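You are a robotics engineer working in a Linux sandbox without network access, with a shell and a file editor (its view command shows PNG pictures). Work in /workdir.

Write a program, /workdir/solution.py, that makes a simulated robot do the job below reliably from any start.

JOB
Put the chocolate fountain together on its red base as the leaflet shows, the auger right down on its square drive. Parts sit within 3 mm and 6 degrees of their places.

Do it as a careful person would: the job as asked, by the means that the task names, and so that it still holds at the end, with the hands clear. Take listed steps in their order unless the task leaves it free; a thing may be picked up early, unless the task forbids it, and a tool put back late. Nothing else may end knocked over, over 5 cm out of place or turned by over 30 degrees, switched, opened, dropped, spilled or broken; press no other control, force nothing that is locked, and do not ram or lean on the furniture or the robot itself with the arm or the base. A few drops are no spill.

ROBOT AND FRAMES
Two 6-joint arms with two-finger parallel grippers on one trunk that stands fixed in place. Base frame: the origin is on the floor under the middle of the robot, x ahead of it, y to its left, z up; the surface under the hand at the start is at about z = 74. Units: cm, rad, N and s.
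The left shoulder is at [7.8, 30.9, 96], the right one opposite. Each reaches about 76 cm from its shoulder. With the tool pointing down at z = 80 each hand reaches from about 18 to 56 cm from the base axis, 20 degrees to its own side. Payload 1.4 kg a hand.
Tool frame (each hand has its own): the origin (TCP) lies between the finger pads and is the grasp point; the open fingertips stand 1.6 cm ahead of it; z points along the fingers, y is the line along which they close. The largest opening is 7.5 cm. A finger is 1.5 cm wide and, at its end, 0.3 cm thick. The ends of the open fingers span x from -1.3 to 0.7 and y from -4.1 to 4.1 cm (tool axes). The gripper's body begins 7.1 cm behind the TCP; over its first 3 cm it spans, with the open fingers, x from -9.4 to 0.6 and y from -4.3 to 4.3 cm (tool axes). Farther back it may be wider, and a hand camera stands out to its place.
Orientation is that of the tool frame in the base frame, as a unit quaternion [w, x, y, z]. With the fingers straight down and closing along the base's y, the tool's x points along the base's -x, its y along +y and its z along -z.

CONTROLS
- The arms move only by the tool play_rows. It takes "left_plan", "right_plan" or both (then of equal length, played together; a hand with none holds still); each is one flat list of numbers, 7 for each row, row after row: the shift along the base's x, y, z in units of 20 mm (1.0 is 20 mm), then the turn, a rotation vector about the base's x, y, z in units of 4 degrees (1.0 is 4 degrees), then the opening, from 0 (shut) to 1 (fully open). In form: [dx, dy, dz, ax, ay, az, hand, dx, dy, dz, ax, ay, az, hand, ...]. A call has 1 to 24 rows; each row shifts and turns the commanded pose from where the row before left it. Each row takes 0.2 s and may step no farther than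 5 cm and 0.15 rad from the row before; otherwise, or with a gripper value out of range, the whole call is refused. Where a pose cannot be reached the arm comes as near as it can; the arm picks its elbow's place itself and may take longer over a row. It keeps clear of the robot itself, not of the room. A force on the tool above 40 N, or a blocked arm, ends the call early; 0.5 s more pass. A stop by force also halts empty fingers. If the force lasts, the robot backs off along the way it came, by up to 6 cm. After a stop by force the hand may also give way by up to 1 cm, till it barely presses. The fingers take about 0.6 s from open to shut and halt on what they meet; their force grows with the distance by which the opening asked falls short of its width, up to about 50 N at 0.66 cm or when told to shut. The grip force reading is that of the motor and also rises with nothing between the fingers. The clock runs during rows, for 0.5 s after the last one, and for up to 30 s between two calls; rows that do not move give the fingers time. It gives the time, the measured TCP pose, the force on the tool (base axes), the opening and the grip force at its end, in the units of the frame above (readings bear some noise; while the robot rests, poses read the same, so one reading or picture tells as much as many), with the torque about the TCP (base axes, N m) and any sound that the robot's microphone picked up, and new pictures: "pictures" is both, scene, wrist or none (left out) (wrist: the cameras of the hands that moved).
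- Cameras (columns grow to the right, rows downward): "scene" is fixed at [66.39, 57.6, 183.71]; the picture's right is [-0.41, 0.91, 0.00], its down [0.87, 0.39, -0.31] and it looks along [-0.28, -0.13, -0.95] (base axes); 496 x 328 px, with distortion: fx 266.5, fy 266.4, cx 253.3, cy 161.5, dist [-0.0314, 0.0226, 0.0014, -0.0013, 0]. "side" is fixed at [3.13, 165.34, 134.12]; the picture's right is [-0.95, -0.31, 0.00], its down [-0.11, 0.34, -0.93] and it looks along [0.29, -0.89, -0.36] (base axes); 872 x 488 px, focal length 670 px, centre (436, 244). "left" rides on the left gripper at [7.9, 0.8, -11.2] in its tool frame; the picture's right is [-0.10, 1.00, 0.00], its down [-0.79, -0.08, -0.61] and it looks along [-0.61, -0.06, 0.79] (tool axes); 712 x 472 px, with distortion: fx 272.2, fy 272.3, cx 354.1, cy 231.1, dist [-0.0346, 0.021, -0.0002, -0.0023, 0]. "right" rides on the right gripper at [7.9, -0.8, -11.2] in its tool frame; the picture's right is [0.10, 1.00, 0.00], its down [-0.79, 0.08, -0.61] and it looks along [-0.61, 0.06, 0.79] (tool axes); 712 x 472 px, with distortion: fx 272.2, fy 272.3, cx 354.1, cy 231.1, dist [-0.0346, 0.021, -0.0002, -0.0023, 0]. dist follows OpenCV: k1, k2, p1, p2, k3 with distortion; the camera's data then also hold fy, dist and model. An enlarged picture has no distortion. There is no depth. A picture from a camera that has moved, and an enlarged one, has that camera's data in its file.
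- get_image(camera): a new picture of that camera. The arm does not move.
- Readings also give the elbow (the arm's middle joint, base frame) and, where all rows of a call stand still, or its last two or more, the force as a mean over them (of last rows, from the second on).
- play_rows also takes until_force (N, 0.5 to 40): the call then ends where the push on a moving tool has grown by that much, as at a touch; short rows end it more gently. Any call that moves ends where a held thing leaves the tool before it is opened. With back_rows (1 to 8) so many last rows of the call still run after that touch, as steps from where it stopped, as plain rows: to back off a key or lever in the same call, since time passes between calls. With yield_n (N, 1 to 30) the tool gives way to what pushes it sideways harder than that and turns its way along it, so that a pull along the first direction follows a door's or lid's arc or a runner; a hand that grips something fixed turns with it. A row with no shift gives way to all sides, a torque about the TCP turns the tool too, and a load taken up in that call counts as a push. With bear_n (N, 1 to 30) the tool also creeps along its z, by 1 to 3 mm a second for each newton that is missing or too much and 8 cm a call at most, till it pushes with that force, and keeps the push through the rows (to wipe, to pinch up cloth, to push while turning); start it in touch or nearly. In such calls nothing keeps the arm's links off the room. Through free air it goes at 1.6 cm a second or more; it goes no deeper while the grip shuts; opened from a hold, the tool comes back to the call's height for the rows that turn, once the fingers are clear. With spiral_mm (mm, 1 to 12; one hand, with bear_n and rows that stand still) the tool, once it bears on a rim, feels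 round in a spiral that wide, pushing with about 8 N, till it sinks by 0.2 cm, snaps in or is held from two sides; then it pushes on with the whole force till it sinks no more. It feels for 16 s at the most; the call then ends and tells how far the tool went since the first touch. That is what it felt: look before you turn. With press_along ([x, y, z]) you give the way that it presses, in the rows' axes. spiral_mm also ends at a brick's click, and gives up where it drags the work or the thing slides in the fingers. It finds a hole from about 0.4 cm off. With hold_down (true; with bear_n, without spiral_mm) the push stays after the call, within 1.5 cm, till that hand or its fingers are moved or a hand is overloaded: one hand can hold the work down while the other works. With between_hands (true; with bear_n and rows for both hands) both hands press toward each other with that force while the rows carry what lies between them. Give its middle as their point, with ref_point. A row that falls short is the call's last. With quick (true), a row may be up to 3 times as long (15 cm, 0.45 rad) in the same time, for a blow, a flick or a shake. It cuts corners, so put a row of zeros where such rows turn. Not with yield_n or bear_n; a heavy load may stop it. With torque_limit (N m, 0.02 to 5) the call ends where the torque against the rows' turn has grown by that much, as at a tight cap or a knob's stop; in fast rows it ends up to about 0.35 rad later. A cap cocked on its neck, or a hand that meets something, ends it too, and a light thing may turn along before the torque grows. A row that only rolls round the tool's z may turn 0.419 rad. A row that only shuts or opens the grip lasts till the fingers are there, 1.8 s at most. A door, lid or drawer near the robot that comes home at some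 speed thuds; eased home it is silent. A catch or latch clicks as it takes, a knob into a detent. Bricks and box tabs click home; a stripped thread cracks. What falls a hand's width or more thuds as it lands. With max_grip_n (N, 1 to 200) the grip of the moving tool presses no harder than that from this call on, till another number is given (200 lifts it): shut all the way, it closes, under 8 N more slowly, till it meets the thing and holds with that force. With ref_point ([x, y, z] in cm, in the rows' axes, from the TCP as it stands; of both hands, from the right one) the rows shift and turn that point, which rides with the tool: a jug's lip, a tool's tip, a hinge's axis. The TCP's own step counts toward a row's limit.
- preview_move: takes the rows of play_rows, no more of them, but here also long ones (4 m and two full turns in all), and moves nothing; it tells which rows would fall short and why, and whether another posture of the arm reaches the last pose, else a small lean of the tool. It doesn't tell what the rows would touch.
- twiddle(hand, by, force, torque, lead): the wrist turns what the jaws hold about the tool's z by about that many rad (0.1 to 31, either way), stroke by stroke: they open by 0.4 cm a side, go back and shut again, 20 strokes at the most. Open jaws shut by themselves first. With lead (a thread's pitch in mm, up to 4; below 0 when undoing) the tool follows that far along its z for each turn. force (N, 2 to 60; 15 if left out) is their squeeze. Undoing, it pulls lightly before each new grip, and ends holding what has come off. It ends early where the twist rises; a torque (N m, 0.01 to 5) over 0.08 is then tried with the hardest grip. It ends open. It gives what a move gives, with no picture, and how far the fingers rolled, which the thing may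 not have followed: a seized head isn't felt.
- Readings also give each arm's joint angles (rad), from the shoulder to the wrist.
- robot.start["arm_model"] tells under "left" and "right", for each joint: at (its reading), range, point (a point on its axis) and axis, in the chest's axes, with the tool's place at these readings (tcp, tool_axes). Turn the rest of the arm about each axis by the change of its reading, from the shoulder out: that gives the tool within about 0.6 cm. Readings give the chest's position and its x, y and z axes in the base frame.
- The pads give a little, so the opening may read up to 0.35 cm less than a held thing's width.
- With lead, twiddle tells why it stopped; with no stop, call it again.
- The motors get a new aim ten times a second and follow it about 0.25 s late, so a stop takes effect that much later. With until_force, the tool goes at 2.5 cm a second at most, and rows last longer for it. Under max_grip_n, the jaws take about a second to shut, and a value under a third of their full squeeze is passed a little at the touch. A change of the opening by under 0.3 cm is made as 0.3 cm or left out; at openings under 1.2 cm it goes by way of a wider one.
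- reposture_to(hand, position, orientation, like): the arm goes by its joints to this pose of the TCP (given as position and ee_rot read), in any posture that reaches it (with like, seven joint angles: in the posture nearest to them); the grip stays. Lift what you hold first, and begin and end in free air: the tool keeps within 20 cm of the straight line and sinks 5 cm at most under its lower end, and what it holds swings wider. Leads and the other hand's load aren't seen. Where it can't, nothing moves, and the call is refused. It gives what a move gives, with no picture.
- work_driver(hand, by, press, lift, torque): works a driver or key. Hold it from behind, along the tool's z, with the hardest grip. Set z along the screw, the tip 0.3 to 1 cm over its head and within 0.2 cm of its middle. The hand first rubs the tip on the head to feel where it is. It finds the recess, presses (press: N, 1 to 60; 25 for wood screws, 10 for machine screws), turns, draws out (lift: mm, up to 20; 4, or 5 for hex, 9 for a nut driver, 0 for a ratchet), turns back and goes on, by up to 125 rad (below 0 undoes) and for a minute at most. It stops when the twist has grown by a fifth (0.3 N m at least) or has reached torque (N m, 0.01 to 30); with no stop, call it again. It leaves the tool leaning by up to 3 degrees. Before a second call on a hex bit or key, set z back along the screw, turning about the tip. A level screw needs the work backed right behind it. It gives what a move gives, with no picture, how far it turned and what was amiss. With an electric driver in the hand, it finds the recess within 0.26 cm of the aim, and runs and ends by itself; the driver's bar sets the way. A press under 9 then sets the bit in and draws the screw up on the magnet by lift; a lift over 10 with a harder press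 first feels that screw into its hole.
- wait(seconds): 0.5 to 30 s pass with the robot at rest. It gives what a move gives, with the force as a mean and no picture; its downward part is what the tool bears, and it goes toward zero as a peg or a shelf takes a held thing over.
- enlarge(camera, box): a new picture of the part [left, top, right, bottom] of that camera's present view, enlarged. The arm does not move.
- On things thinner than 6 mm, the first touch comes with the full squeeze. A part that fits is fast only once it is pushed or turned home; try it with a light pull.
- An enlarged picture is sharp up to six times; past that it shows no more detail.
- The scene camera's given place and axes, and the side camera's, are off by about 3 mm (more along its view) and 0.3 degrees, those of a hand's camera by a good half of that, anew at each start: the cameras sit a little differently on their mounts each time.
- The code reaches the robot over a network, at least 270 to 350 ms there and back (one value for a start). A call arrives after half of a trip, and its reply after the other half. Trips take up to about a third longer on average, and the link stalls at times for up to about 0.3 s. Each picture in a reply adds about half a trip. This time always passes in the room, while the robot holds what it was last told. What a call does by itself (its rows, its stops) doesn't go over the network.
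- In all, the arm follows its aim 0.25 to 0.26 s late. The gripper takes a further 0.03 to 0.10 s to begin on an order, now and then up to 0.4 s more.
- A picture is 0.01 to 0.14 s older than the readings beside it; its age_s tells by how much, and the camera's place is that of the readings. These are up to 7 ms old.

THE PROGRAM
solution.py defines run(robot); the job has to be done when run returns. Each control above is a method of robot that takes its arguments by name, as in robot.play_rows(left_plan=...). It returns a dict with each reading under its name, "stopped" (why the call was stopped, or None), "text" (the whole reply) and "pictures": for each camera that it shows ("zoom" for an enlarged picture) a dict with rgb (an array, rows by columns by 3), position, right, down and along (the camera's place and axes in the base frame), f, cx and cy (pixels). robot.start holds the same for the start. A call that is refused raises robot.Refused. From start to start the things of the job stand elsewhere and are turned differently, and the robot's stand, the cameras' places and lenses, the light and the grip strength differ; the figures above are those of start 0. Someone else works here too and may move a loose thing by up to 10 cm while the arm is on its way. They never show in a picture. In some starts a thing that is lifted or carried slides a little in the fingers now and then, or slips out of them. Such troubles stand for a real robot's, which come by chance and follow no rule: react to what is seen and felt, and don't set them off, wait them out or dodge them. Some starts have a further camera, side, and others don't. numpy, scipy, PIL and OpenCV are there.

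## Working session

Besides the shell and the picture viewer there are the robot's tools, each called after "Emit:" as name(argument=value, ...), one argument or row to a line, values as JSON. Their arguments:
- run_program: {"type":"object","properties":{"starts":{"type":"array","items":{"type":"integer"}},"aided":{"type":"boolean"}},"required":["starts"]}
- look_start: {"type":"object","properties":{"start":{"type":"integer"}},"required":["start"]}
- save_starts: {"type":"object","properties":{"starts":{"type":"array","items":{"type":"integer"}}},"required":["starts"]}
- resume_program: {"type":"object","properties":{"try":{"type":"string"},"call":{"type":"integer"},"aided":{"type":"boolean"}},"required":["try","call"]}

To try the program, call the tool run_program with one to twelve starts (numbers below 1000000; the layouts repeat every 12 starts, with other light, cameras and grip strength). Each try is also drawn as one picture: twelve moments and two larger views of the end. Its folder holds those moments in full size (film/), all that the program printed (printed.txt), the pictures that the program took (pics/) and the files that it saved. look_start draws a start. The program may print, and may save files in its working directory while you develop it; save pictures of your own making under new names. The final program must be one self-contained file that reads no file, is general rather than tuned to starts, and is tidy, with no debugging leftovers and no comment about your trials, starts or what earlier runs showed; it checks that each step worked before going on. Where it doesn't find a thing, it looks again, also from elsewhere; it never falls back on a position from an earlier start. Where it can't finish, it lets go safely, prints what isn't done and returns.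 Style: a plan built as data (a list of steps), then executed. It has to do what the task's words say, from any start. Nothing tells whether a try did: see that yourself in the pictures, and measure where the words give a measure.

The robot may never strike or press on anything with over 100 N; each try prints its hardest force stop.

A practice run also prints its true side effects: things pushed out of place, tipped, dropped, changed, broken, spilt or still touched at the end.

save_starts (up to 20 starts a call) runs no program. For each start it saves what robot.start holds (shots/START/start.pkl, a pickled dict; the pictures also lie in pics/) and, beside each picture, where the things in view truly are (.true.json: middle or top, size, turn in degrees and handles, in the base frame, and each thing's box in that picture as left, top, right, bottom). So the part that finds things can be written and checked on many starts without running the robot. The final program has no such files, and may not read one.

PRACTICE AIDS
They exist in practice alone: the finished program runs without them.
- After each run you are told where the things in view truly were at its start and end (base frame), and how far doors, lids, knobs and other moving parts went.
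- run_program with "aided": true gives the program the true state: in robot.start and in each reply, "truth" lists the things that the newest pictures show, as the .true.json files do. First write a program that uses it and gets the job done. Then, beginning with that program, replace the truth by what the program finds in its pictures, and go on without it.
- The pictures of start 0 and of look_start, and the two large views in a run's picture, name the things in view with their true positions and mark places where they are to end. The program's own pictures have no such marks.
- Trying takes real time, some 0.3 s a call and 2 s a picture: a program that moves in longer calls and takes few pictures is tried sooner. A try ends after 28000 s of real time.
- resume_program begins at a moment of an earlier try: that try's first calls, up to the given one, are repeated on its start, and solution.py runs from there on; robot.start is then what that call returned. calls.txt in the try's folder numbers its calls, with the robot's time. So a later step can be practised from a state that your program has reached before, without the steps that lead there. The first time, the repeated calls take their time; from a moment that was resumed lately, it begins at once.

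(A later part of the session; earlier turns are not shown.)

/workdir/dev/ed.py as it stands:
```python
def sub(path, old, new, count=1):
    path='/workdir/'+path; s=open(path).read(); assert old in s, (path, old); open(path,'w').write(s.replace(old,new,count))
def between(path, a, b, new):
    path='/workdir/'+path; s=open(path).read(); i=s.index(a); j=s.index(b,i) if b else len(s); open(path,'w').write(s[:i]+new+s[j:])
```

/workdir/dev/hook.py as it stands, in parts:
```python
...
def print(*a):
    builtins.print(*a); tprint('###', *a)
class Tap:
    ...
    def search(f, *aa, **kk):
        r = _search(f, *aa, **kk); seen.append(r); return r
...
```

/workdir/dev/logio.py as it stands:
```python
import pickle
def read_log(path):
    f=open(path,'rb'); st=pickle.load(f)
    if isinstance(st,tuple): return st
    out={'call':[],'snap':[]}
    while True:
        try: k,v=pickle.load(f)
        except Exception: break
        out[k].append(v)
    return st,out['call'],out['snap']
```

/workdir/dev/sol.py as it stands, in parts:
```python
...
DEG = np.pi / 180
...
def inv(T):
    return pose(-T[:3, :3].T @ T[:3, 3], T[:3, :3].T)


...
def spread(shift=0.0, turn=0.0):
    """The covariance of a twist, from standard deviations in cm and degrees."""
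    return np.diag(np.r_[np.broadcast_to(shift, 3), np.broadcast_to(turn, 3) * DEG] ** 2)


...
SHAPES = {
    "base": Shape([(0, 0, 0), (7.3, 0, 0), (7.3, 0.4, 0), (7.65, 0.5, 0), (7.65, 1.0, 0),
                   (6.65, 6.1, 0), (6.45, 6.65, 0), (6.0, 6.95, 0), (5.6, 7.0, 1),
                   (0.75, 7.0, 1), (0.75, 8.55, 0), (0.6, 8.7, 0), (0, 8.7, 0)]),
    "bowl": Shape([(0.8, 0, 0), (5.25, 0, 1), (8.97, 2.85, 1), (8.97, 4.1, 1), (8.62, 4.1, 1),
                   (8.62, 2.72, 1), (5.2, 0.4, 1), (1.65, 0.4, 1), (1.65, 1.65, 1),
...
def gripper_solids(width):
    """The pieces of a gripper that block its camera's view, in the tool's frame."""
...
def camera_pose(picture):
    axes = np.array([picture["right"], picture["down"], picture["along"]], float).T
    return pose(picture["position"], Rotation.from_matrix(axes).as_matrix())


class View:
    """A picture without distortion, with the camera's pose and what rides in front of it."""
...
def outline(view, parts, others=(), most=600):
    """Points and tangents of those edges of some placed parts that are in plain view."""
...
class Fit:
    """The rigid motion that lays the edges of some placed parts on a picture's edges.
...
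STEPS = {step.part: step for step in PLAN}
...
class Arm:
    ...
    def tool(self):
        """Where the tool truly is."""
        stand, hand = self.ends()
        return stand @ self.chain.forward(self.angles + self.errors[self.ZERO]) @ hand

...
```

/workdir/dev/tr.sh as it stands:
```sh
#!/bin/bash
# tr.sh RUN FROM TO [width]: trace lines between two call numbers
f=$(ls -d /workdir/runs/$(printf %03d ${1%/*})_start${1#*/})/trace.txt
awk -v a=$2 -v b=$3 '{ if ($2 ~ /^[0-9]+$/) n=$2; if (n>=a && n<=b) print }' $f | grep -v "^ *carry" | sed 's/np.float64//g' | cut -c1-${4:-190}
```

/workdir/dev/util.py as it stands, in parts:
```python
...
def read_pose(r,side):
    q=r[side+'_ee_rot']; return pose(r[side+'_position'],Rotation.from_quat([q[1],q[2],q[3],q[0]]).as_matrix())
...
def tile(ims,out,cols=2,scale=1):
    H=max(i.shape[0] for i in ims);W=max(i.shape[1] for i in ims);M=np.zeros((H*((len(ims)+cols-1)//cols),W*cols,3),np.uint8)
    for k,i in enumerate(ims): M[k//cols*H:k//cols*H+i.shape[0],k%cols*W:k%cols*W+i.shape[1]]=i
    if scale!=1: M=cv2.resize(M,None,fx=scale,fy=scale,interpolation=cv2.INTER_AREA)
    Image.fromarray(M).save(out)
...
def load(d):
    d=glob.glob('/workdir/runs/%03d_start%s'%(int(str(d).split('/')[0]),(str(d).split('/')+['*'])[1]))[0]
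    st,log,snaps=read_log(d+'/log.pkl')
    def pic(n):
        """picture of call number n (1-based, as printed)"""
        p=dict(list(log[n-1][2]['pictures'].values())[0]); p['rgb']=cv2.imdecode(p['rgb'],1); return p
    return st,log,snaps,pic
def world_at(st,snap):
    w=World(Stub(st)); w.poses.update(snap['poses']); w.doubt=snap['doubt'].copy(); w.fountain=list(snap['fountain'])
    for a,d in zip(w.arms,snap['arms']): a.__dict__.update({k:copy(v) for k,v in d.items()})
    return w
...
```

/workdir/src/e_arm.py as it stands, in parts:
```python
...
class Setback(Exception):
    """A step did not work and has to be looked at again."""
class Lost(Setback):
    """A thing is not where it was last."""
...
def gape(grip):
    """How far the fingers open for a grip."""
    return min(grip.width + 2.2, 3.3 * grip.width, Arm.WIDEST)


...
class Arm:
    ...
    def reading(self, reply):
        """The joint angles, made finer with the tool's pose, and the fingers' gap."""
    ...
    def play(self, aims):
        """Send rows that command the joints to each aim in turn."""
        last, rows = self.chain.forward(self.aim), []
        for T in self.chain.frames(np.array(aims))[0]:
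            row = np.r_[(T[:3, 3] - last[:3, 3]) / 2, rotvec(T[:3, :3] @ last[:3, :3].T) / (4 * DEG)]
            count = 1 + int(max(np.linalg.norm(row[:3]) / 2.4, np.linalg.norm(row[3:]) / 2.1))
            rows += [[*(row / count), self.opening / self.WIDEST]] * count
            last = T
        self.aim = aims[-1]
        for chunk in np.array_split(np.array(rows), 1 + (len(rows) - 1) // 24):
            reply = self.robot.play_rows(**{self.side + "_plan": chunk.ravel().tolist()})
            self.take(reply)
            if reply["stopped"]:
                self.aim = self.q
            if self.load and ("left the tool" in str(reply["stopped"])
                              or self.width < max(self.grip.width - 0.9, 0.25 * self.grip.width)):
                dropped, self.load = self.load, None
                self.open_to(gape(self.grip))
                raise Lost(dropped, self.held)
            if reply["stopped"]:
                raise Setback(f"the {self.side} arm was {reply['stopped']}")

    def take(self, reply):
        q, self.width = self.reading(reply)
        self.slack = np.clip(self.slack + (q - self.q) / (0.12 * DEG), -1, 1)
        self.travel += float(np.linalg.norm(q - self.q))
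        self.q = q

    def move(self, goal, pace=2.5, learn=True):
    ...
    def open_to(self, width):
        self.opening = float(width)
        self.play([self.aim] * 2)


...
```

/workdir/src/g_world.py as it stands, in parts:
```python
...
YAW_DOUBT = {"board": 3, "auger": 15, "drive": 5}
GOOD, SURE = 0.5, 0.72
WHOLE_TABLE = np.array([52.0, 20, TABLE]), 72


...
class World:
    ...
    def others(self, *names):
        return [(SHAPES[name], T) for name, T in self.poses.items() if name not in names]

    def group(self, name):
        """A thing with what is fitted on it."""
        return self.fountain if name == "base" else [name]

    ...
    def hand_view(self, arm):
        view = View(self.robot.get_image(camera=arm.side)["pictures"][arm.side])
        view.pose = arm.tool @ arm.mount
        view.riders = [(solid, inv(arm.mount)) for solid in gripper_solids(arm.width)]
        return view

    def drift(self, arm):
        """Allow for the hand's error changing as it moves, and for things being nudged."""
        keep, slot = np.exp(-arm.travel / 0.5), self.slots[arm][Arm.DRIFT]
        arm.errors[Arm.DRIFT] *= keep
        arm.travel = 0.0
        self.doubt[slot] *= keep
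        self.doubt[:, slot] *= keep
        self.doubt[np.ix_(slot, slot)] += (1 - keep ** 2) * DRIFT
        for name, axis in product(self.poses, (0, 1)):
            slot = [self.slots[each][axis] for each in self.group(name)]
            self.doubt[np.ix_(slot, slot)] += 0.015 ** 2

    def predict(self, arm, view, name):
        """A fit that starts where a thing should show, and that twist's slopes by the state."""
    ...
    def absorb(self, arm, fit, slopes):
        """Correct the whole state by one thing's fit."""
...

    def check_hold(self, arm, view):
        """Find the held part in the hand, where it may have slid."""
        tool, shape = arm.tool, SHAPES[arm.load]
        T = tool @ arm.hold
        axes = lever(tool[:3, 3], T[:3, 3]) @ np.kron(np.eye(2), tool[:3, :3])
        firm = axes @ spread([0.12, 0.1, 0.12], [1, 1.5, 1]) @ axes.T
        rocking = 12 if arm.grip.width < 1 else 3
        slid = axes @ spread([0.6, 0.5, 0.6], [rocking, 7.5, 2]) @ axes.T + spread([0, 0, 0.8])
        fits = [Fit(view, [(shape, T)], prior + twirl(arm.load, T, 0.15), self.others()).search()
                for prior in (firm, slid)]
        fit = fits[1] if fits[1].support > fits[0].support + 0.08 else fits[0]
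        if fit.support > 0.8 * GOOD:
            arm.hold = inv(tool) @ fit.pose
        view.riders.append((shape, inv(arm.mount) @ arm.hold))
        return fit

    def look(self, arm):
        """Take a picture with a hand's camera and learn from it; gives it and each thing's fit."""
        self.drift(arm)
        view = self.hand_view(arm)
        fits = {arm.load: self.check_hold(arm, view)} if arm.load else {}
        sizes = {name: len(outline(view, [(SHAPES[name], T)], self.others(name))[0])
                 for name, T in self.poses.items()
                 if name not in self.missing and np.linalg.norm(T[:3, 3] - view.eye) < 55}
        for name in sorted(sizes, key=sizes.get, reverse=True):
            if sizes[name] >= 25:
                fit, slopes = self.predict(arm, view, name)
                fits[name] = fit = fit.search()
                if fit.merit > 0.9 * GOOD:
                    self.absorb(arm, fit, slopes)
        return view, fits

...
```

```bash
cd /workdir; cp -r src dev/src_018b; PYTHONPATH=dev python3 - <<'E'
from ed import *
sub('src/e_arm.py','''            reply = self.robot.play_rows(**{self.side + "_plan": chunk.ravel().tolist()})
            self.take(reply)
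            if reply["stopped"]:
                self.aim = self.q
            if self.load and ("left the tool" in str(reply["stopped"])
                              or self.width < max(self.grip.width - 0.9, 0.25 * self.grip.width)):
                dropped, self.load = self.load, None
                self.open_to(gape(self.grip))
                raise Lost(dropped, self.held)
            if reply["stopped"]:
                raise Setback(f"the {self.side} arm was {reply['stopped']}")

    def take(self, reply):
        q, self.width = self.reading(reply)
        self.slack = np.clip(self.slack + (q - self.q) / (0.12 * DEG), -1, 1)
        self.travel += float(np.linalg.norm(q - self.q))
        self.q = q
''','''            self.heed(self.robot.play_rows(**{self.side + "_plan": chunk.ravel().tolist()}))

    def rest(self):
        """Let the arm swing out."""
        self.heed(self.robot.wait(seconds=0.5))

    def heed(self, reply):
        """Take in the readings, and react to a stop or to the loss of the held part."""
        q, self.width = self.reading(reply)
        self.slack = np.clip(self.slack + (q - self.q) / (0.12 * DEG), -1, 1)
        self.travel += float(np.linalg.norm(q - self.q))
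        self.q = q
        if reply["stopped"]:
            self.aim = q
        if self.load and ("left the tool" in str(reply["stopped"])
                          or self.width < max(self.grip.width - 0.9, 0.25 * self.grip.width)):
            dropped, self.load = self.load, None
            self.open_to(gape(self.grip))
            raise Lost(dropped, self.held)
        if reply["stopped"]:
            raise Setback(f"the {self.side} arm was {reply['stopped']}")
''')
sub('src/g_world.py','''        self.drift(arm)
        view = self.hand_view(arm)
''','''        arm.rest()
        self.drift(arm)
        view = self.hand_view(arm)
''')
E
grep -n "take(" src/*.py dev/an4*.py dev/replay.py | head; cat dev/an40.py; cat dev/an41.py; sed -n 1,40p dev/replay.py; grep -h "^wait" -m3 runs/00*/calls.txt | head -3; head -5 runs/018_start25/calls.txt
```

```text
src/h_skills.py:137:    def take(self, step, choice):
src/h_skills.py:239:        self.take(step, choice)
src/z_run.py:13:                job.take(step, choice)
dev/an44.py:8:    for a in w.arms: a.take(last)
from util import *
def setup(run,n):
    st,log,snaps,pic=load(run)
    k=[i for i,s in enumerate(snaps) if s[0]==n-1][0]; _,side,snap=snaps[k]
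    w=world_at(st,snap); w.missing=[]; a=[x for x in w.arms if x.side==side][0]
    w.drift(a); v=View(pic(n)); v.pose=a.tool@a.mount; v.riders=[(x,inv(a.mount)) for x in gripper_solids(a.width)]
    return w,a,v
if __name__=='__main__':
  ims=[]
  for run,n,name in (('18/128',48,'bowl'),('18/128',50,'bowl'),('17/8',45,'bowl'),('17/8',47,'bowl')):
    w,a,v=setup(run,n); f,sl=w.predict(a,v,name); sd=np.sqrt(np.diag(f.prior)); 
    g=f.search(); h=Fit(v,f.start,f.prior+spread(.4,1.2),f.others).search()
    print(run,n,'sd',sd[:3],sd[3:]/DEG,'|',round(g.merit,2),g.twist[:3],g.twist[3:]/DEG,'|',round(h.merit,2),h.twist[:3],h.twist[3:]/DEG, a.q)
    ims.append(paint(v,g.parts,f.others,k=1))
  tile(ims,'/tmp/a.png',2)
from util import *
allv=[]
for d in sorted(glob.glob('/workdir/runs/01[78]_start*')):
    st,log,snaps=read_log(d+'/log.pkl'); last=st; out=[]
    mount={s:inv(read_pose(st,s))@camera_pose(st['pictures'][s]) for s in('left','right')}
    for i,(name,k,r) in enumerate(log):
        if 'left_position' in r: last=r; lastk=k
        if name=='get_image' and k['camera']!='scene':
            s=k['camera']; T=camera_pose(r['pictures'][s])@inv(mount[s]); P=read_pose(last,s)
            dd=T[:3,3]-P[:3,3]; a=np.linalg.norm(rotvec(T[:3,:3]@P[:3,:3].T))/DEG
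            allv.append((np.linalg.norm(dd),a))
            if np.linalg.norm(dd)>0.12: out.append((i+1,dd.round(2).tolist(),round(a,2)))
    print(os.path.basename(d),out)
print(np.percentile(np.array(allv),[50,90,97,99,100],axis=0))
"""replay.py RUNDIR [upto]: run solution.py against the logged replies (in /tmp/replay)."""
import sys,pickle,os,cv2,numpy as np
sys.path.insert(0,'/workdir')
import solution
from logio import read_log
class End(BaseException): pass
class Fake:
    class Refused(Exception): pass
    def __init__(s,d,upto=10**9): s.start,s.log,s.snaps=read_log(d+'/log.pkl'); s.i=0; s.upto=upto
    def __getattr__(s,name):
        def call(**k):
            if s.i>=min(len(s.log),s.upto) or s.log[s.i][0]!=name: print('END of replay at',s.i,name); raise End()
            r=dict(s.log[s.i][2]); s.i+=1
            r['pictures']={c:{**p,'rgb':cv2.imdecode(p['rgb'],1)} for c,p in r['pictures'].items()}
            return r
        return call
if __name__=='__main__':
    f=Fake(os.path.abspath(sys.argv[1]),*map(int,sys.argv[2:])); os.makedirs('/tmp/replay',exist_ok=True); os.chdir('/tmp/replay')
    try: solution.run(f)
    except End: pass
1 3.3 s play_rows
2 6.5 s play_rows
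3 11.9 s play_rows
4 17.1 s play_rows
5 17.4 s get_image
```

```bash
cd /workdir; for s in 25 27 29; do echo == $s; grep -E "^###|^(take|seat|set_down|chase|put_away)|hunt" runs/018_start$s/trace.txt | sed 's/np.float64//g' | cut -c1-200 | tail -n +10; done
```

```text
== 25
take 25 t=44 bowl left t38 c1.5 w3.3
seat 36 t=64 left bowl
###    STOPPED 37 stopped in row 4 (left hand): the held thing left the tool; the comman
### bowl: the bowl is not where it was
  hunt 43 bowl True 6.8s [([29.0, 67.0], (0.63)), ([30.0, 57.0], (0.19)), ([30.0, 74.0], (0.16))] err[0.36, -0.45, -0.07] tilt 0.1/0
take 43 t=73 bowl left t38 c1.5 w3.3
seat 53 t=93 left bowl
take 76 t=133 auger left t32 c0.5 w1.04
seat 91 t=155 left auger
take 114 t=189 tower left t45 c1.6 w3.8
seat 124 t=206 left tower
take 154 t=255 large left t54 c1.2 w5.1
seat 165 t=274 left large
take 222 t=358 middle left t45 c0.8 w4.6
seat 235 t=380 left middle
take 260 t=420 small left t45 c0.9 w4.1
seat 270 t=439 left small
take 306 t=493 crown left t48 c2.8 w5.4
seat 319 t=514 left crown
### real 990s calls 340 cpu 72 {'play_rows': 667, 'get_image': 164, 'enlarge': 36}
== 27
  hunt 25 tower True 9.0s [([83.0, 1.0], (0.38)), ([87.0, -21.0], (0.21)), ([43.0, 17.0], (0.79))] err[0.04, -0.33, 2.04] tilt 0.3/0
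take 25 t=39 crown left t44 c10.3 w0.65
set_down 42 t=80 left [50.0, 21.0, 74.0]
chase 50 t=98 tower  False
  hunt 50 tower True 0.8s [([44.0, 16.0], (0.75))] err[0.5, -0.59, 0.03] tilt 0.1/0
### bowl: the tower has been moved
take 50 t=98 bowl left t38 c1.7 w3.3
seat 63 t=119 left bowl
take 86 t=158 auger left t40 c1.1 w1.04
seat 100 t=181 left auger
take 117 t=208 tower left t51 c1.0 w3.8
seat 130 t=227 left tower
take 172 t=310 large right t54 c1.0 w5.1
seat 184 t=327 right large
take 212 t=371 middle right t45 c1.8 w4.6
seat 226 t=393 right middle
take 250 t=432 small right t52 c1.2 w4.1
seat 266 t=456 right small
take 312 t=518 crown left t42 c0.6 w5.4
seat 327 t=554 left crown
### real 1035s calls 349 cpu 70 {'play_rows': 734, 'get_image': 160, 'enlarge': 35}
== 29
take 21 t=19 crown right t42 c3.7 w5.4
chase 31 t=60 crown  True
  hunt 31 crown False 7.8s [([61.0, -0.0], (0.32)), ([63.0, 5.0], (0.29)), ([61.0, 6.0], (0.27)), ([61.0, 2.0], (0.38)), ([61.0, -1.0], (0.32)), ([65.0, 3.0], (0.27)), ([64.0, 4.0], (0.41)), ([66.0, 4
### bowl: the crown is not where it was
  hunt 38 crown True 1.6s [([59.0, -3.0], (0.91))] err[-0.47, 1.07, 0.05] tilt 0.1/0
take 38 t=84 crown right t38 c6.8 w0.65
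set_down 53 t=114 right [41.0, -9.0, 74.0]
take 68 t=151 bowl left t38 c1.6 w3.3
seat 78 t=169 left bowl
take 106 t=217 auger left t32 c0.8 w1.04
seat 118 t=239 left auger
take 135 t=267 tower left t45 c0.9 w3.8
seat 145 t=284 left tower
take 179 t=343 large right t54 c0.9 w5.1
seat 192 t=376 right large
take 239 t=448 middle left t45 c0.9 w4.6
seat 255 t=492 left middle
take 289 t=548 small left t52 c1.7 w4.1
seat 306 t=576 left small
take 330 t=616 crown left t42 c0.4 w5.4
seat 343 t=638 left crown
### real 1168s calls 365 cpu 77 {'play_rows': 851, 'get_image': 179, 'enlarge': 33}
```

```bash
cd /workdir; sed -i 's/a.take(last)/a.heed({**last,"stopped":None})/' dev/an44.py; PYTHONPATH=dev python3 - <<'E'
from ed import *
sub('src/g_world.py','''        for name, axis in product(self.poses, (0, 1)):
            slot = [self.slots[each][axis] for each in self.group(name)]
            self.doubt[np.ix_(slot, slot)] += 0.015 ** 2
''','''        for name in self.poses:
            self.loosen(name, 0.015)

    def loosen(self, name, by):
        """Allow for a thing having slid, with what is fitted on it."""
        for axis in (0, 1):
            slot = [self.slots[each][axis] for each in self.group(name)]
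            self.doubt[np.ix_(slot, slot)] += by ** 2
''')
sub('src/g_world.py','''    def check_hold(self, arm, view):''','''    def observe(self, arm, view, name):
        """Fit a thing where it should show, or close by if it was nudged, and learn from that."""
        fit, slopes = self.predict(arm, view, name)
        fit = fit.search()
        if fit.merit < SURE - 0.1 and fit.count > 60:
            wide = Fit(view, fit.start, fit.prior + spread([NUDGE, NUDGE, 0]), fit.others).search()
            if wide.merit > max(GOOD, fit.merit) + 0.1:
                self.loosen("base" if name in self.fountain else name, NUDGE)
                fit = wide
        if fit.merit > 0.9 * GOOD:
            self.absorb(arm, fit, slopes)
        return fit

    def check_hold(self, arm, view):''')
sub('src/g_world.py','''            if sizes[name] >= 25:
                fit, slopes = self.predict(arm, view, name)
                fits[name] = fit = fit.search()
                if fit.merit > 0.9 * GOOD:
                    self.absorb(arm, fit, slopes)
''','''            if sizes[name] >= 25:
                fits[name] = self.observe(arm, view, name)
''')
sub('src/g_world.py','''GOOD, SURE = 0.5, 0.72
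''','''GOOD, SURE = 0.5, 0.72
NUDGE = 0.8
''')
E
python3 build.py dev/hook.py; cat > dev/an46.py <<'E'
from util import *
from multiprocessing import Pool
def one(d):
    st,log,snaps=read_log(d+'/log.pkl'); out=[]; tried=0
    for n0,side,snap in snaps:
        if n0>=len(log) or log[n0][0]!='get_image': continue
        p=dict(list(log[n0][2]['pictures'].values())[0]); p['rgb']=cv2.imdecode(p['rgb'],1)
        w=world_at(st,snap); w.missing=[]; a=[x for x in w.arms if x.side==side][0]
        if a.load: a.grip=STEPS[a.load].grips[0]
        w.drift(a); v=View(p); v.pose=a.tool@a.mount; v.riders=[(x,inv(a.mount)) for x in gripper_solids(a.width)]
        if a.load: w.check_hold(a,v)
        sizes={name:len(outline(v,[(SHAPES[name],T)],w.others(name))[0]) for name,T in w.poses.items() if np.linalg.norm(T[:3,3]-v.eye)<55}
        for name in sorted(sizes,key=sizes.get,reverse=True):
            if sizes[name]<25: continue
            fit,sl=w.predict(a,v,name); fit=fit.search()
            if fit.merit<SURE-.1 and fit.count>60:
                tried+=1
                wide=Fit(v,fit.start,fit.prior+spread([NUDGE,NUDGE,0]),fit.others).search()
                if wide.merit>max(GOOD,fit.merit)+.05: out.append((n0+1,name,name in w.fountain,fit.count,round(float(fit.merit),2),round(float(wide.merit),2),(wide.twist-fit.twist)[:3].round(2).tolist()))
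            if fit.merit>.9*GOOD: w.absorb(a,fit,sl)
    return os.path.basename(d),tried,out
if __name__=='__main__':
    with Pool(4) as p:
        for n,t,o in p.imap(one,sorted(glob.glob('/workdir/runs/01[78]_start*'))):
            print(n,t); [print('   ',x) for x in o]
E
nproc; cd dev; time OMP_NUM_THREADS=1 python3 an46.py
```

```text
2
017_start2 9
    (268, 'bowl', True, 85, 0.43, 0.68, [-0.48, -2.47, 0.05])
    (332, 'bowl', True, 73, 0.55, 0.64, [0.57, 0.2, 0.12])
017_start8 9
    (190, 'bowl', True, 63, 0.54, 0.8, [-1.17, -1.69, 0.02])
018_start128 16
    (50, 'small', False, 69, 0.4, 0.75, [-0.37, 0.05, -0.03])
018_start24 7
    (157, 'bowl', True, 178, 0.5, 0.57, [0.47, -3.1, -0.06])
    (164, 'bowl', True, 113, 0.47, 0.56, [0.11, 0.66, -0.03])
018_start25 7
    (270, 'bowl', True, 66, 0.36, 0.55, [0.75, -1.13, -0.07])
    (312, 'bowl', True, 76, 0.48, 0.6, [-0.49, 0.38, -0.01])
018_start26 31
    (292, 'bowl', True, 78, 0.47, 0.69, [-0.69, -2.13, -0.02])
018_start27 10
    (175, 'bowl', True, 105, 0.53, 0.61, [-0.65, -1.27, -0.08])
    (180, 'bowl', True, 86, 0.51, 0.6, [0.33, 0.18, -0.01])
    (184, 'bowl', True, 70, 0.48, 0.57, [-0.64, -1.46, -0.11])
    (260, 'bowl', True, 86, 0.61, 0.67, [0.06, 0.14, 0.04])
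    (321, 'bowl', True, 91, 0.5, 0.69, [0.32, -0.86, 0.01])
    (327, 'bowl', True, 124, 0.54, 0.6, [0.4, -0.84, -0.18])
018_start28 5
018_start29 30
    (31, 'base', True, 121, 0.41, 0.55, [0.8, 0.64, 0.05])
    (185, 'bowl', True, 80, 0.46, 0.69, [-1.78, -1.31, -0.05])
    (187, 'bowl', True, 88, 0.48, 0.55, [0.16, 0.12, 0.02])
018_start30 6
    (248, 'bowl', True, 62, 0.53, 0.76, [-1.31, -2.75, -0.04])
    (255, 'bowl', True, 68, 0.5, 0.68, [-0.09, 0.82, -0.05])
    (259, 'bowl', True, 64, 0.53, 0.62, [0.11, 1.36, -0.04])
018_start31 32
    (249, 'bowl', True, 88, 0.56, 0.69, [-0.73, -1.77, -0.21])
    (251, 'bowl', True, 91, 0.52, 0.68, [-0.17, 0.4, -0.05])
018_start33 4
018_start34 4
    (170, 'bowl', True, 115, 0.57, 0.71, [-0.36, -1.6, -0.05])
    (180, 'bowl', True, 117, 0.5, 0.56, [-0.14, -1.31, -0.22])
018_start35 13
    (270, 'bowl', True, 117, 0.56, 0.71, [-1.25, -1.46, -0.1])
    (274, 'bowl', True, 70, 0.56, 0.68, [0.11, 0.87, -0.04])
real	4m50.756s
user	9m28.486s
sys	0m3.403s
```

```bash
cd /workdir; cat > dev/an47.py <<'E'
import glob,re,sys,numpy as np,collections
S=collections.defaultdict(list)
for f in sorted(sum((glob.glob(f'/workdir/runs/{r}_start*/trace.txt') for r in sys.argv[1:]),[])):
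    phase=None; fitted=['base']; run=f.split('/')[-2]
    for l in open(f):
        w=l.split()
        if not w: continue
        if w[0]=='take': phase=('take',w[3])
        elif w[0]=='seat': phase=('seat',w[4])
        elif w[0]=='inspect': fitted.append(w[4]); phase=None
        elif w[0] in('set_down','###'): phase=None
        elif w[0]=='look' and phase:
            fits={m[0]:(float(m[1]),int(m[2])) for m in re.findall(r'(\w+):([\d.]+)/(\d+)',l)}
            if phase[0]=='take':
                if phase[1] in fits: S['take '+phase[1]].append((fits[phase[1]],run,w[1]))
            else:
                g=[v for k,v in fits.items() if k in fitted]
                if g: S['seat '+phase[1]].append((max(g),run,w[1]))
                if phase[1] in fits: S['held '+phase[1]].append((fits[phase[1]],run,w[1]))
for k in sorted(S):
    v=sorted(S[k]); print(k,len(v),np.percentile([x[0][0] for x in v],[5,25,50]).round(2),[(a,r[4:].replace('start',''),n) for a,r,n in v[:4]])
E
python3 dev/an47.py 017 018
```

```text
held auger 58 [0.57 0.59 0.61] [((0.56, 247), '29', '131'), ((0.56, 257), '128', '186'), ((0.57, 259), '29', '128'), ((0.57, 260), '29', '123')]
held bowl 67 [0.63 0.69 0.72] [((0.63, 504), '26', '66'), ((0.63, 504), '26', '74'), ((0.63, 504), '26', '79'), ((0.63, 509), '31', '46')]
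held crown 71 [0.65 0.68 0.71] [((0.63, 254), '31', '317'), ((0.64, 256), '24', '309'), ((0.64, 268), '31', '314'), ((0.65, 266), '35', '339')]
held large 86 [0.69 0.73 0.77] [((0.66, 489), '35', '183'), ((0.67, 480), '31', '163'), ((0.67, 481), '31', '165'), ((0.68, 487), '30', '169')]
held middle 77 [0.68 0.76 0.8 ] [((0.62, 419), '31', '212'), ((0.66, 418), '26', '246'), ((0.66, 419), '35', '242'), ((0.68, 356), '31', '235')]
held small 80 [0.66 0.72 0.75] [((0.62, 364), '35', '291'), ((0.62, 379), '35', '286'), ((0.65, 322), '35', '296'), ((0.65, 379), '35', '281')]
held tower 70 [0.7  0.78 0.81] [((0.68, 302), '26', '156'), ((0.69, 304), '31', '142'), ((0.7, 305), '26', '153'), ((0.7, 306), '31', '145')]
seat auger 58 [0.71 0.73 0.77] [((0.62, 517), '31', '93'), ((0.64, 523), '26', '106'), ((0.68, 525), '8', '119'), ((0.71, 475), '31', '104')]
seat bowl 59 [0.83 0.87 0.89] [((0.78, 39), '35', '68'), ((0.81, 98), '128', '108'), ((0.82, 56), '31', '50'), ((0.83, 72), '8', '68')]
seat crown 71 [0.84 0.87 0.89] [((0.81, 190), '31', '303'), ((0.83, 256), '31', '309'), ((0.83, 310), '24', '298'), ((0.84, 56), '31', '305')]
seat large 86 [0.68 0.79 0.85] [((0.6, 91), '29', '196'), ((0.67, 78), '35', '183'), ((0.68, 85), '25', '169'), ((0.68, 96), '28', '151')]
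seat middle 77 [0.75 0.82 0.85] [((0.66, 128), '35', '242'), ((0.71, 106), '34', '236'), ((0.74, 46), '31', '212'), ((0.75, 177), '26', '246')]
seat small 80 [0.77 0.85 0.88] [((0.64, 100), '35', '281'), ((0.66, 116), '31', '264'), ((0.74, 118), '2', '283'), ((0.74, 121), '31', '262')]
seat tower 50 [0.71 0.77 0.81] [((0.67, 61), '31', '120'), ((0.69, 542), '26', '156'), ((0.7, 481), '26', '153'), ((0.73, 62), '26', '132')]
take auger 56 [0.6  0.64 0.68] [((0.57, 260), '26', '104'), ((0.58, 298), '26', '101'), ((0.6, 259), '128', '174'), ((0.6, 280), '128', '171')]
take bowl 66 [0.5  0.7  0.73] [((0.4, 592), '128', '50'), ((0.42, 508), '25', '53'), ((0.44, 538), '8', '52'), ((0.45, 578), '8', '47')]
take crown 126 [0.57 0.68 0.73] [((0.28, 301), '29', '31'), ((0.48, 134), '29', '26'), ((0.54, 133), '29', '24'), ((0.56, 225), '31', '58')]
take large 52 [0.69 0.75 0.78] [((0.68, 480), '29', '192'), ((0.68, 508), '29', '189'), ((0.68, 511), '30', '162'), ((0.69, 495), '29', '187')]
take middle 53 [0.68 0.74 0.78] [((0.65, 419), '35', '237'), ((0.67, 461), '35', '230'), ((0.68, 295), '26', '233'), ((0.68, 420), '31', '207')]
take small 52 [0.68 0.73 0.76] [((0.66, 315), '30', '250'), ((0.66, 373), '35', '272'), ((0.66, 377), '35', '277'), ((0.69, 292), '31', '249')]
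take tower 52 [0.73 0.76 0.79] [((0.69, 324), '26', '123'), ((0.7, 329), '31', '111'), ((0.73, 298), '8', '145'), ((0.73, 331), '31', '113')]
```

```bash
cd /workdir; dev/tr.sh 18/25 25 66 210; dev/tr.sh 18/29 15 38 210; python3 - <<'E'
import sys; sys.path.insert(0,'dev')
from util import *
tile([np.array(Image.open(f)) for f in ('runs/018_start25/look0050.jpg','runs/018_start25/look0053.jpg','runs/018_start29/look0026.jpg','runs/018_start29/look0031.jpg') if os.path.exists(f)],'/tmp/a.png',2,.7)
E
ls runs/018_start25/look00[45]*
```

```text
  look 25 l w7.49 [28.8, 35.6, 96.6] corr [-0.15, 0.25, -0.11] 1.35deg bowl:0.75/393 large:0.86/239 tower:0.79/238 base:0.82/136 crown:0.65/104 small:0.71/102
take 25 t=44 bowl left t38 c1.5 w3.3
  look 28 l w5.5 [30.3, 70.4, 82.0] corr [0.31, -0.55, -0.21] 0.91deg bowl:0.77/524 small:0.84/97
  look 30 l w5.5 [30.4, 71.3, 78.3] corr [0.01, 0.08, -0.03] 0.13deg bowl:0.74/555 small:0.84/58
  look 33 l w5.5 [30.6, 71.9, 76.3] corr [-0.04, 0.13, -0.06] 0.06deg bowl:0.72/505 small:0.79/38
  look 36 l w3.19 [30.1, 71.1, 77.4] corr [0.01, 0.01, 0.01] 0.03deg bowl:0.70/523 small:0.81/67
      held bowl off seat [-9.73, 26.15, -5.97] moved [0.0, -0.06, -0.01] 1.0deg err[0.4, -0.17, -0.14] tilt 1.5/2 | err[0.2, -0.36, -0.02]
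seat 36 t=64 left bowl
###    STOPPED 37 stopped in row 4 (left hand): the held thing left the tool; the comman
### bowl: the bowl is not where it was
park 38 t=68 left 95
park 39 t=73 right 95
  hunt 43 bowl True 6.8s [([29.0, 67.0], (0.63)), ([30.0, 57.0], (0.19)), ([30.0, 74.0], (0.16))] err[0.36, -0.45, -0.07] tilt 0.1/0
take 43 t=73 bowl left t38 c1.5 w3.3
  look 46 l w5.5 [28.0, 65.6, 82.2] corr [-0.05, -0.1, -0.02] 0.08deg bowl:0.77/519 small:0.78/179
  look 48 l w5.5 [28.4, 66.8, 78.6] corr [0.02, 0.04, 0.02] 0.08deg bowl:0.73/572 small:0.79/156
  look 50 l w5.5 [28.7, 66.9, 76.4] corr [0.01, 0.01, -0.02] 0.04deg bowl:0.71/509 small:0.71/153
  look 53 l w3.12 [28.2, 66.2, 77.9] corr [-0.05, -0.01, -0.03] 0.05deg bowl:0.42/508 small:0.77/140
      held bowl off seat [-11.48, 21.41, -5.44] moved [0.13, -0.03, 0.08] 1.8deg err[0.4, -0.14, 0.09] tilt 1.7/3 | err[0.21, -0.38, -0.02]
seat 53 t=93 left bowl
  look 55 l w3.12 [35.9, 43.0, 92.4] corr [-0.05, 0.02, -0.09] 0.24deg bowl:0.72/525 large:0.85/204 base:0.90/117 tower:0.79/41
      held bowl off seat [-4.0, -1.95, 8.99] moved [-0.21, -0.03, -0.14] 1.4deg err[0.18, -0.39, 0.02] tilt 2.1/2 | err[0.25, -0.4, -0.02]
thread 56 t=103 left bowl  10.0 0.13
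  look 57 l w3.12 [39.6, 44.8, 87.6] corr [0.12, -0.1, 0.03] 0.03deg bowl:0.71/526 large:0.90/163 base:0.91/128
      held bowl off seat [-0.29, -0.09, 4.15] moved [-0.0, -0.0, -0.0] 0.0deg err[0.15, -0.39, -0.02] tilt 1.0/1 | err[0.21, -0.39, -0.02]
  look 62 l w3.12 [39.9, 44.9, 85.8] corr [-0.01, 0.07, -0.05] 0.11deg bowl:0.70/525 large:0.90/171 base:0.90/124
      held bowl off seat [0.03, -0.0, 2.33] moved [-0.0, -0.0, -0.0] 0.0deg err[0.15, -0.42, -0.04] tilt 0.0/0 | err[0.22, -0.4, -0.02]
home 62 t=110 left bowl 
  look 66 l w3.12 [39.9, 44.9, 83.4] corr [0.05, 0.05, -0.01] 0.06deg bowl:0.70/530 large:0.89/163 base:0.96/55 tower:0.94/24
      held bowl off seat [0.04, 0.08, -0.02] moved [0.0, -0.0, -0.0] 0.1deg err[0.26, -0.34, -0.09] tilt 0.1/0 | err[0.22, -0.4, -0.02]
  hunt 19 auger True 16.6s [([25.0, -8.0], (0.6)), ([25.0, -8.0], (0.63)), ([24.0, -8.0], (0.57)), ([32.0, -2.0], (0.3)), ([39.0, -1.0], (0.27)), ([38.0, -1.0], (0.27))] err[-0.45, 0.94, -0.0] tilt 0.1/0 yaw 55
  hunt 20 tower True 2.7s [([37.0, 13.0], (0.84))] err[-0.42, 0.96, 0.04] tilt 0.2/0
  hunt 21 crown True 2.4s [([59.0, -3.0], (0.91))] err[-0.47, 1.07, 0.05] tilt 0.1/0
take 21 t=19 crown right t42 c3.7 w5.4
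  look 24 r w7.49 [44.9, -3.8, 94.0] corr [-0.43, 1.44, 0.47] 2.73deg bowl:0.58/352 base:0.73/161 crown:0.54/133 large:0.72/95 small:0.57/128 tower:0.75/60
  look 26 r w7.49 [48.2, -11.9, 93.6] corr [-0.13, 0.2, 0.07] 0.50deg tower:0.71/192 crown:0.48/134 base:0.72/127 small:0.62/126 board:0.95/47 large:0.87/36
  look 29 r w7.49 [59.6, -4.5, 83.6] corr [0.26, 0.01, 0.26] 2.45deg bowl:0.66/272 crown:0.60/257 tower:0.72/158 small:0.73/174 base:0.68/140
  look 31 r w7.49 [59.6, -3.7, 79.4] corr [0.01, -0.01, -0.01] 0.03deg crown:0.28/301 bowl:0.41/270 tower:0.45/137 base:0.47/121 small:0.22/94
chase 31 t=60 crown  True
  hunt 31 crown False 7.8s [([61.0, -0.0], (0.32)), ([63.0, 5.0], (0.29)), ([61.0, 6.0], (0.27)), ([61.0, 2.0], (0.38)), ([61.0, -1.0], (0.32)), ([65.0, 3.0], (0.27)), ([64.0, 4.0], (0.41)), ([66.0, 4.0], (0.37
### bowl: the crown is not where it was
park 33 t=71 left 95
park 33 t=71 right 95
  hunt 38 crown True 1.6s [([59.0, -3.0], (0.91))] err[-0.47, 1.07, 0.05] tilt 0.1/0
take 38 t=84 crown right t38 c6.8 w0.65
runs/018_start25/look0046.jpg
runs/018_start25/look0048.jpg
runs/018_start25/look0050.jpg
runs/018_start25/look0053.jpg
runs/018_start25/look0055.jpg
runs/018_start25/look0057.jpg
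```

View /tmp/a.png

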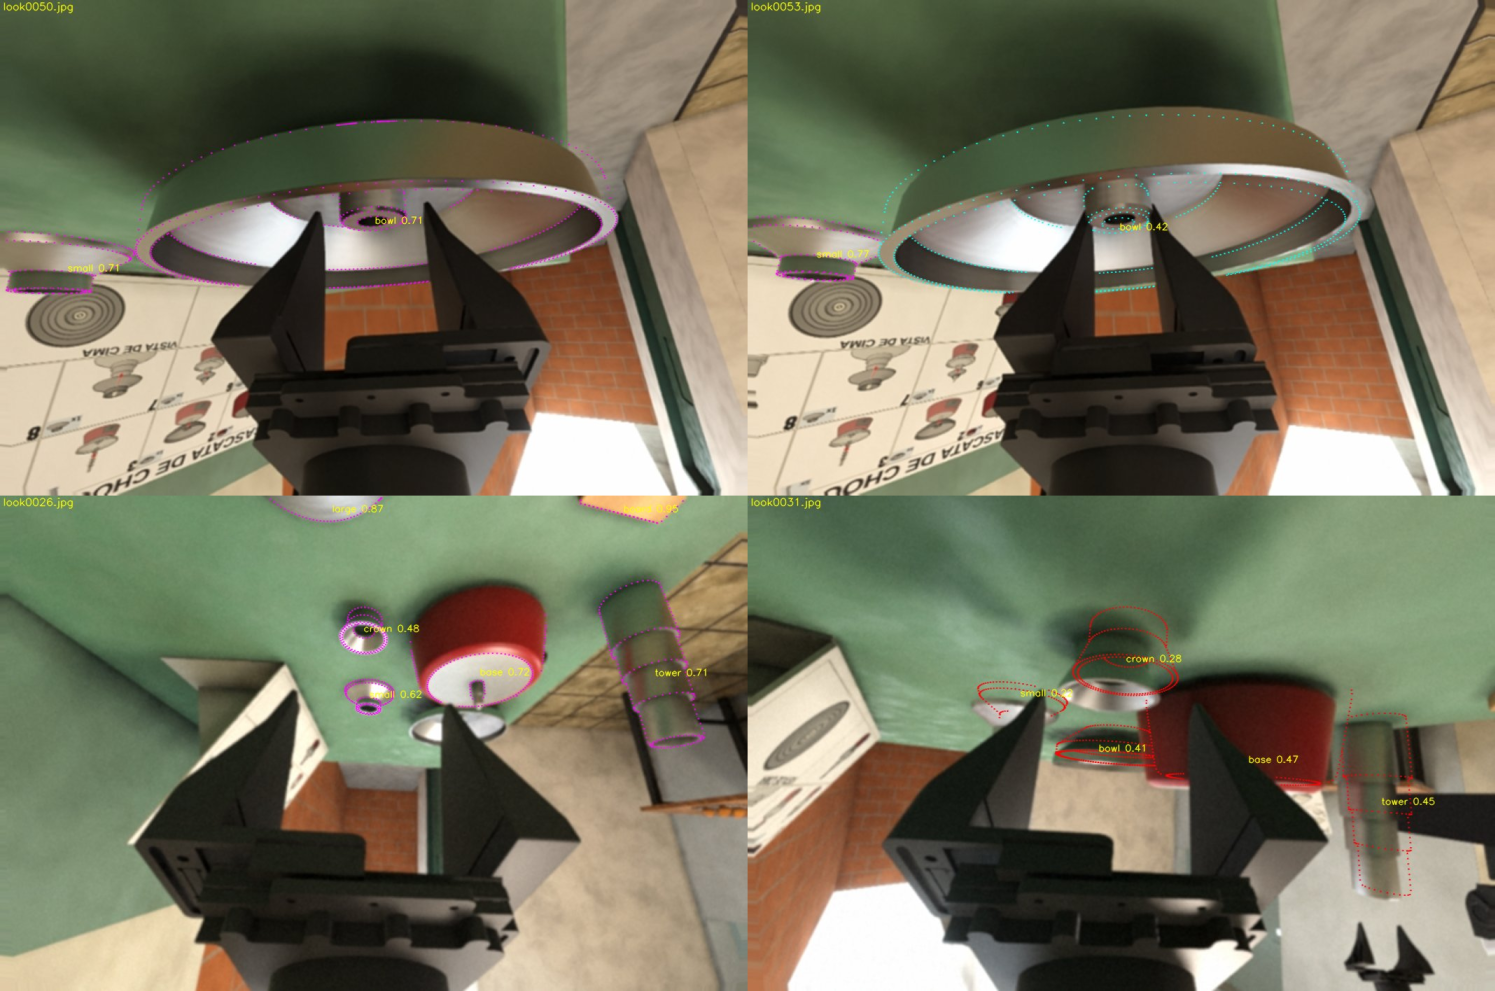

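```bash
cd /workdir/dev; cat > an48.py <<'E'
from util import *
st,log,snaps,pic=load(sys.argv[1]); side=sys.argv[2]
mount=inv(read_pose(st,side))@camera_pose(st['pictures'][side])
for n in range(int(sys.argv[3]),int(sys.argv[4])+1):
    name,k,r=log[n-1]
    if side+'_position' in r: print(n,name,len(k.get(side+'_plan',[]))//7,r['time_s'],r[side+'_position'],r[side+'_joint angles'],r[side+'_wrist_force'])
    elif name=='get_image' and k['camera']==side: T=camera_pose(r['pictures'][side])@inv(mount); print(n,'   pic',T[:3,3],r['pictures'][side].get('age_s'))
E
python3 an48.py 18/29 right 25 33; python3 an48.py 18/128 left 44 52; grep -c . ../runs/018_start29/calls.txt; sed -n 26,33p ../runs/018_start29/calls.txt
```

```text
25 play_rows 8 51.8 [48.53, -13.54, 93.15] [0.316, 0.429, 0.0, 1.532, 0.689, 1.339, -0.337] [-8.2, -2.2, -2.5]
26    pic [ 48.47 -13.63  93.1 ] 0.099
27 play_rows 2 54.1 [48.47, -13.63, 93.08] [0.314, 0.431, 0.0, 1.531, 0.693, 1.339, -0.339] [-4.5, -1.4, -1.1]
28 play_rows 10 57.0 [59.58, -6.34, 82.63] [0.284, 1.236, 0.0, 0.579, 0.953, 0.894, -0.962] [-7.6, -0.4, 0.8]
29    pic [59.92 -6.26 83.15] 0.083
30 play_rows 7 60.3 [59.4, -5.45, 78.39] [0.304, 1.342, 0.0, 0.524, 0.923, 0.908, -0.939] [6.8, 1.6, -0.9]
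31    pic [59.37 -5.44 78.35] 0.108
32 play_rows 2 68.3 [59.34, -5.41, 78.28] [0.305, 1.344, 0.0, 0.525, 0.922, 0.908, -0.939] [-1.9, -1.3, 1.3]
33 play_rows 7 70.6 [58.72, -6.52, 80.32] [0.291, 1.382, 0.0, 0.356, 1.11, 0.913, -0.958] [4.4, 1.4, -1.1]
44 play_rows 1 103.9 [73.81, 19.1, 77.94] [0.279, 1.351, 0.0, 0.813, 0.105, 1.812, -1.412] [-9.0, 2.8, 2.0]
45 play_rows 2 105.9 [73.82, 19.09, 77.97] [0.279, 1.351, 0.0, 0.813, 0.106, 1.812, -1.412] [-6.2, 1.4, 1.6]
46 play_rows 14 109.8 [65.97, 23.06, 85.68] [0.25, 1.009, 0.0, 0.984, 0.543, 1.854, -0.967] [-8.5, 2.2, 0.3]
47 play_rows 14 113.5 [63.94, 29.21, 79.96] [0.016, 1.037, 0.0, 1.047, 0.503, 1.576, 0.005] [1.0, -0.6, -2.2]
48    pic [63.73 29.16 79.75] 0.024
49 play_rows 5 116.2 [65.92, 29.41, 78.14] [0.014, 1.121, 0.0, 0.976, 0.445, 1.588, 0.016] [-5.6, 0.4, 0.9]
50    pic [66.23 29.36 78.27] 0.033
51 play_rows 2 119.5 [66.18, 29.44, 78.24] [0.014, 1.119, 0.0, 0.976, 0.433, 1.588, 0.016] [-2.6, -0.6, -0.1]
52 play_rows 7 121.7 [65.05, 29.43, 81.58] [0.012, 1.026, 0.0, 1.018, 0.497, 1.585, 0.01] [6.7, -1.1, -1.1]
365
26 52.2 s get_image
27 54.1 s play_rows
28 57.0 s play_rows
29 57.4 s get_image
30 60.3 s play_rows
31 60.7 s get_image
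32 68.3 s play_rows
33 70.6 s play_rows
```

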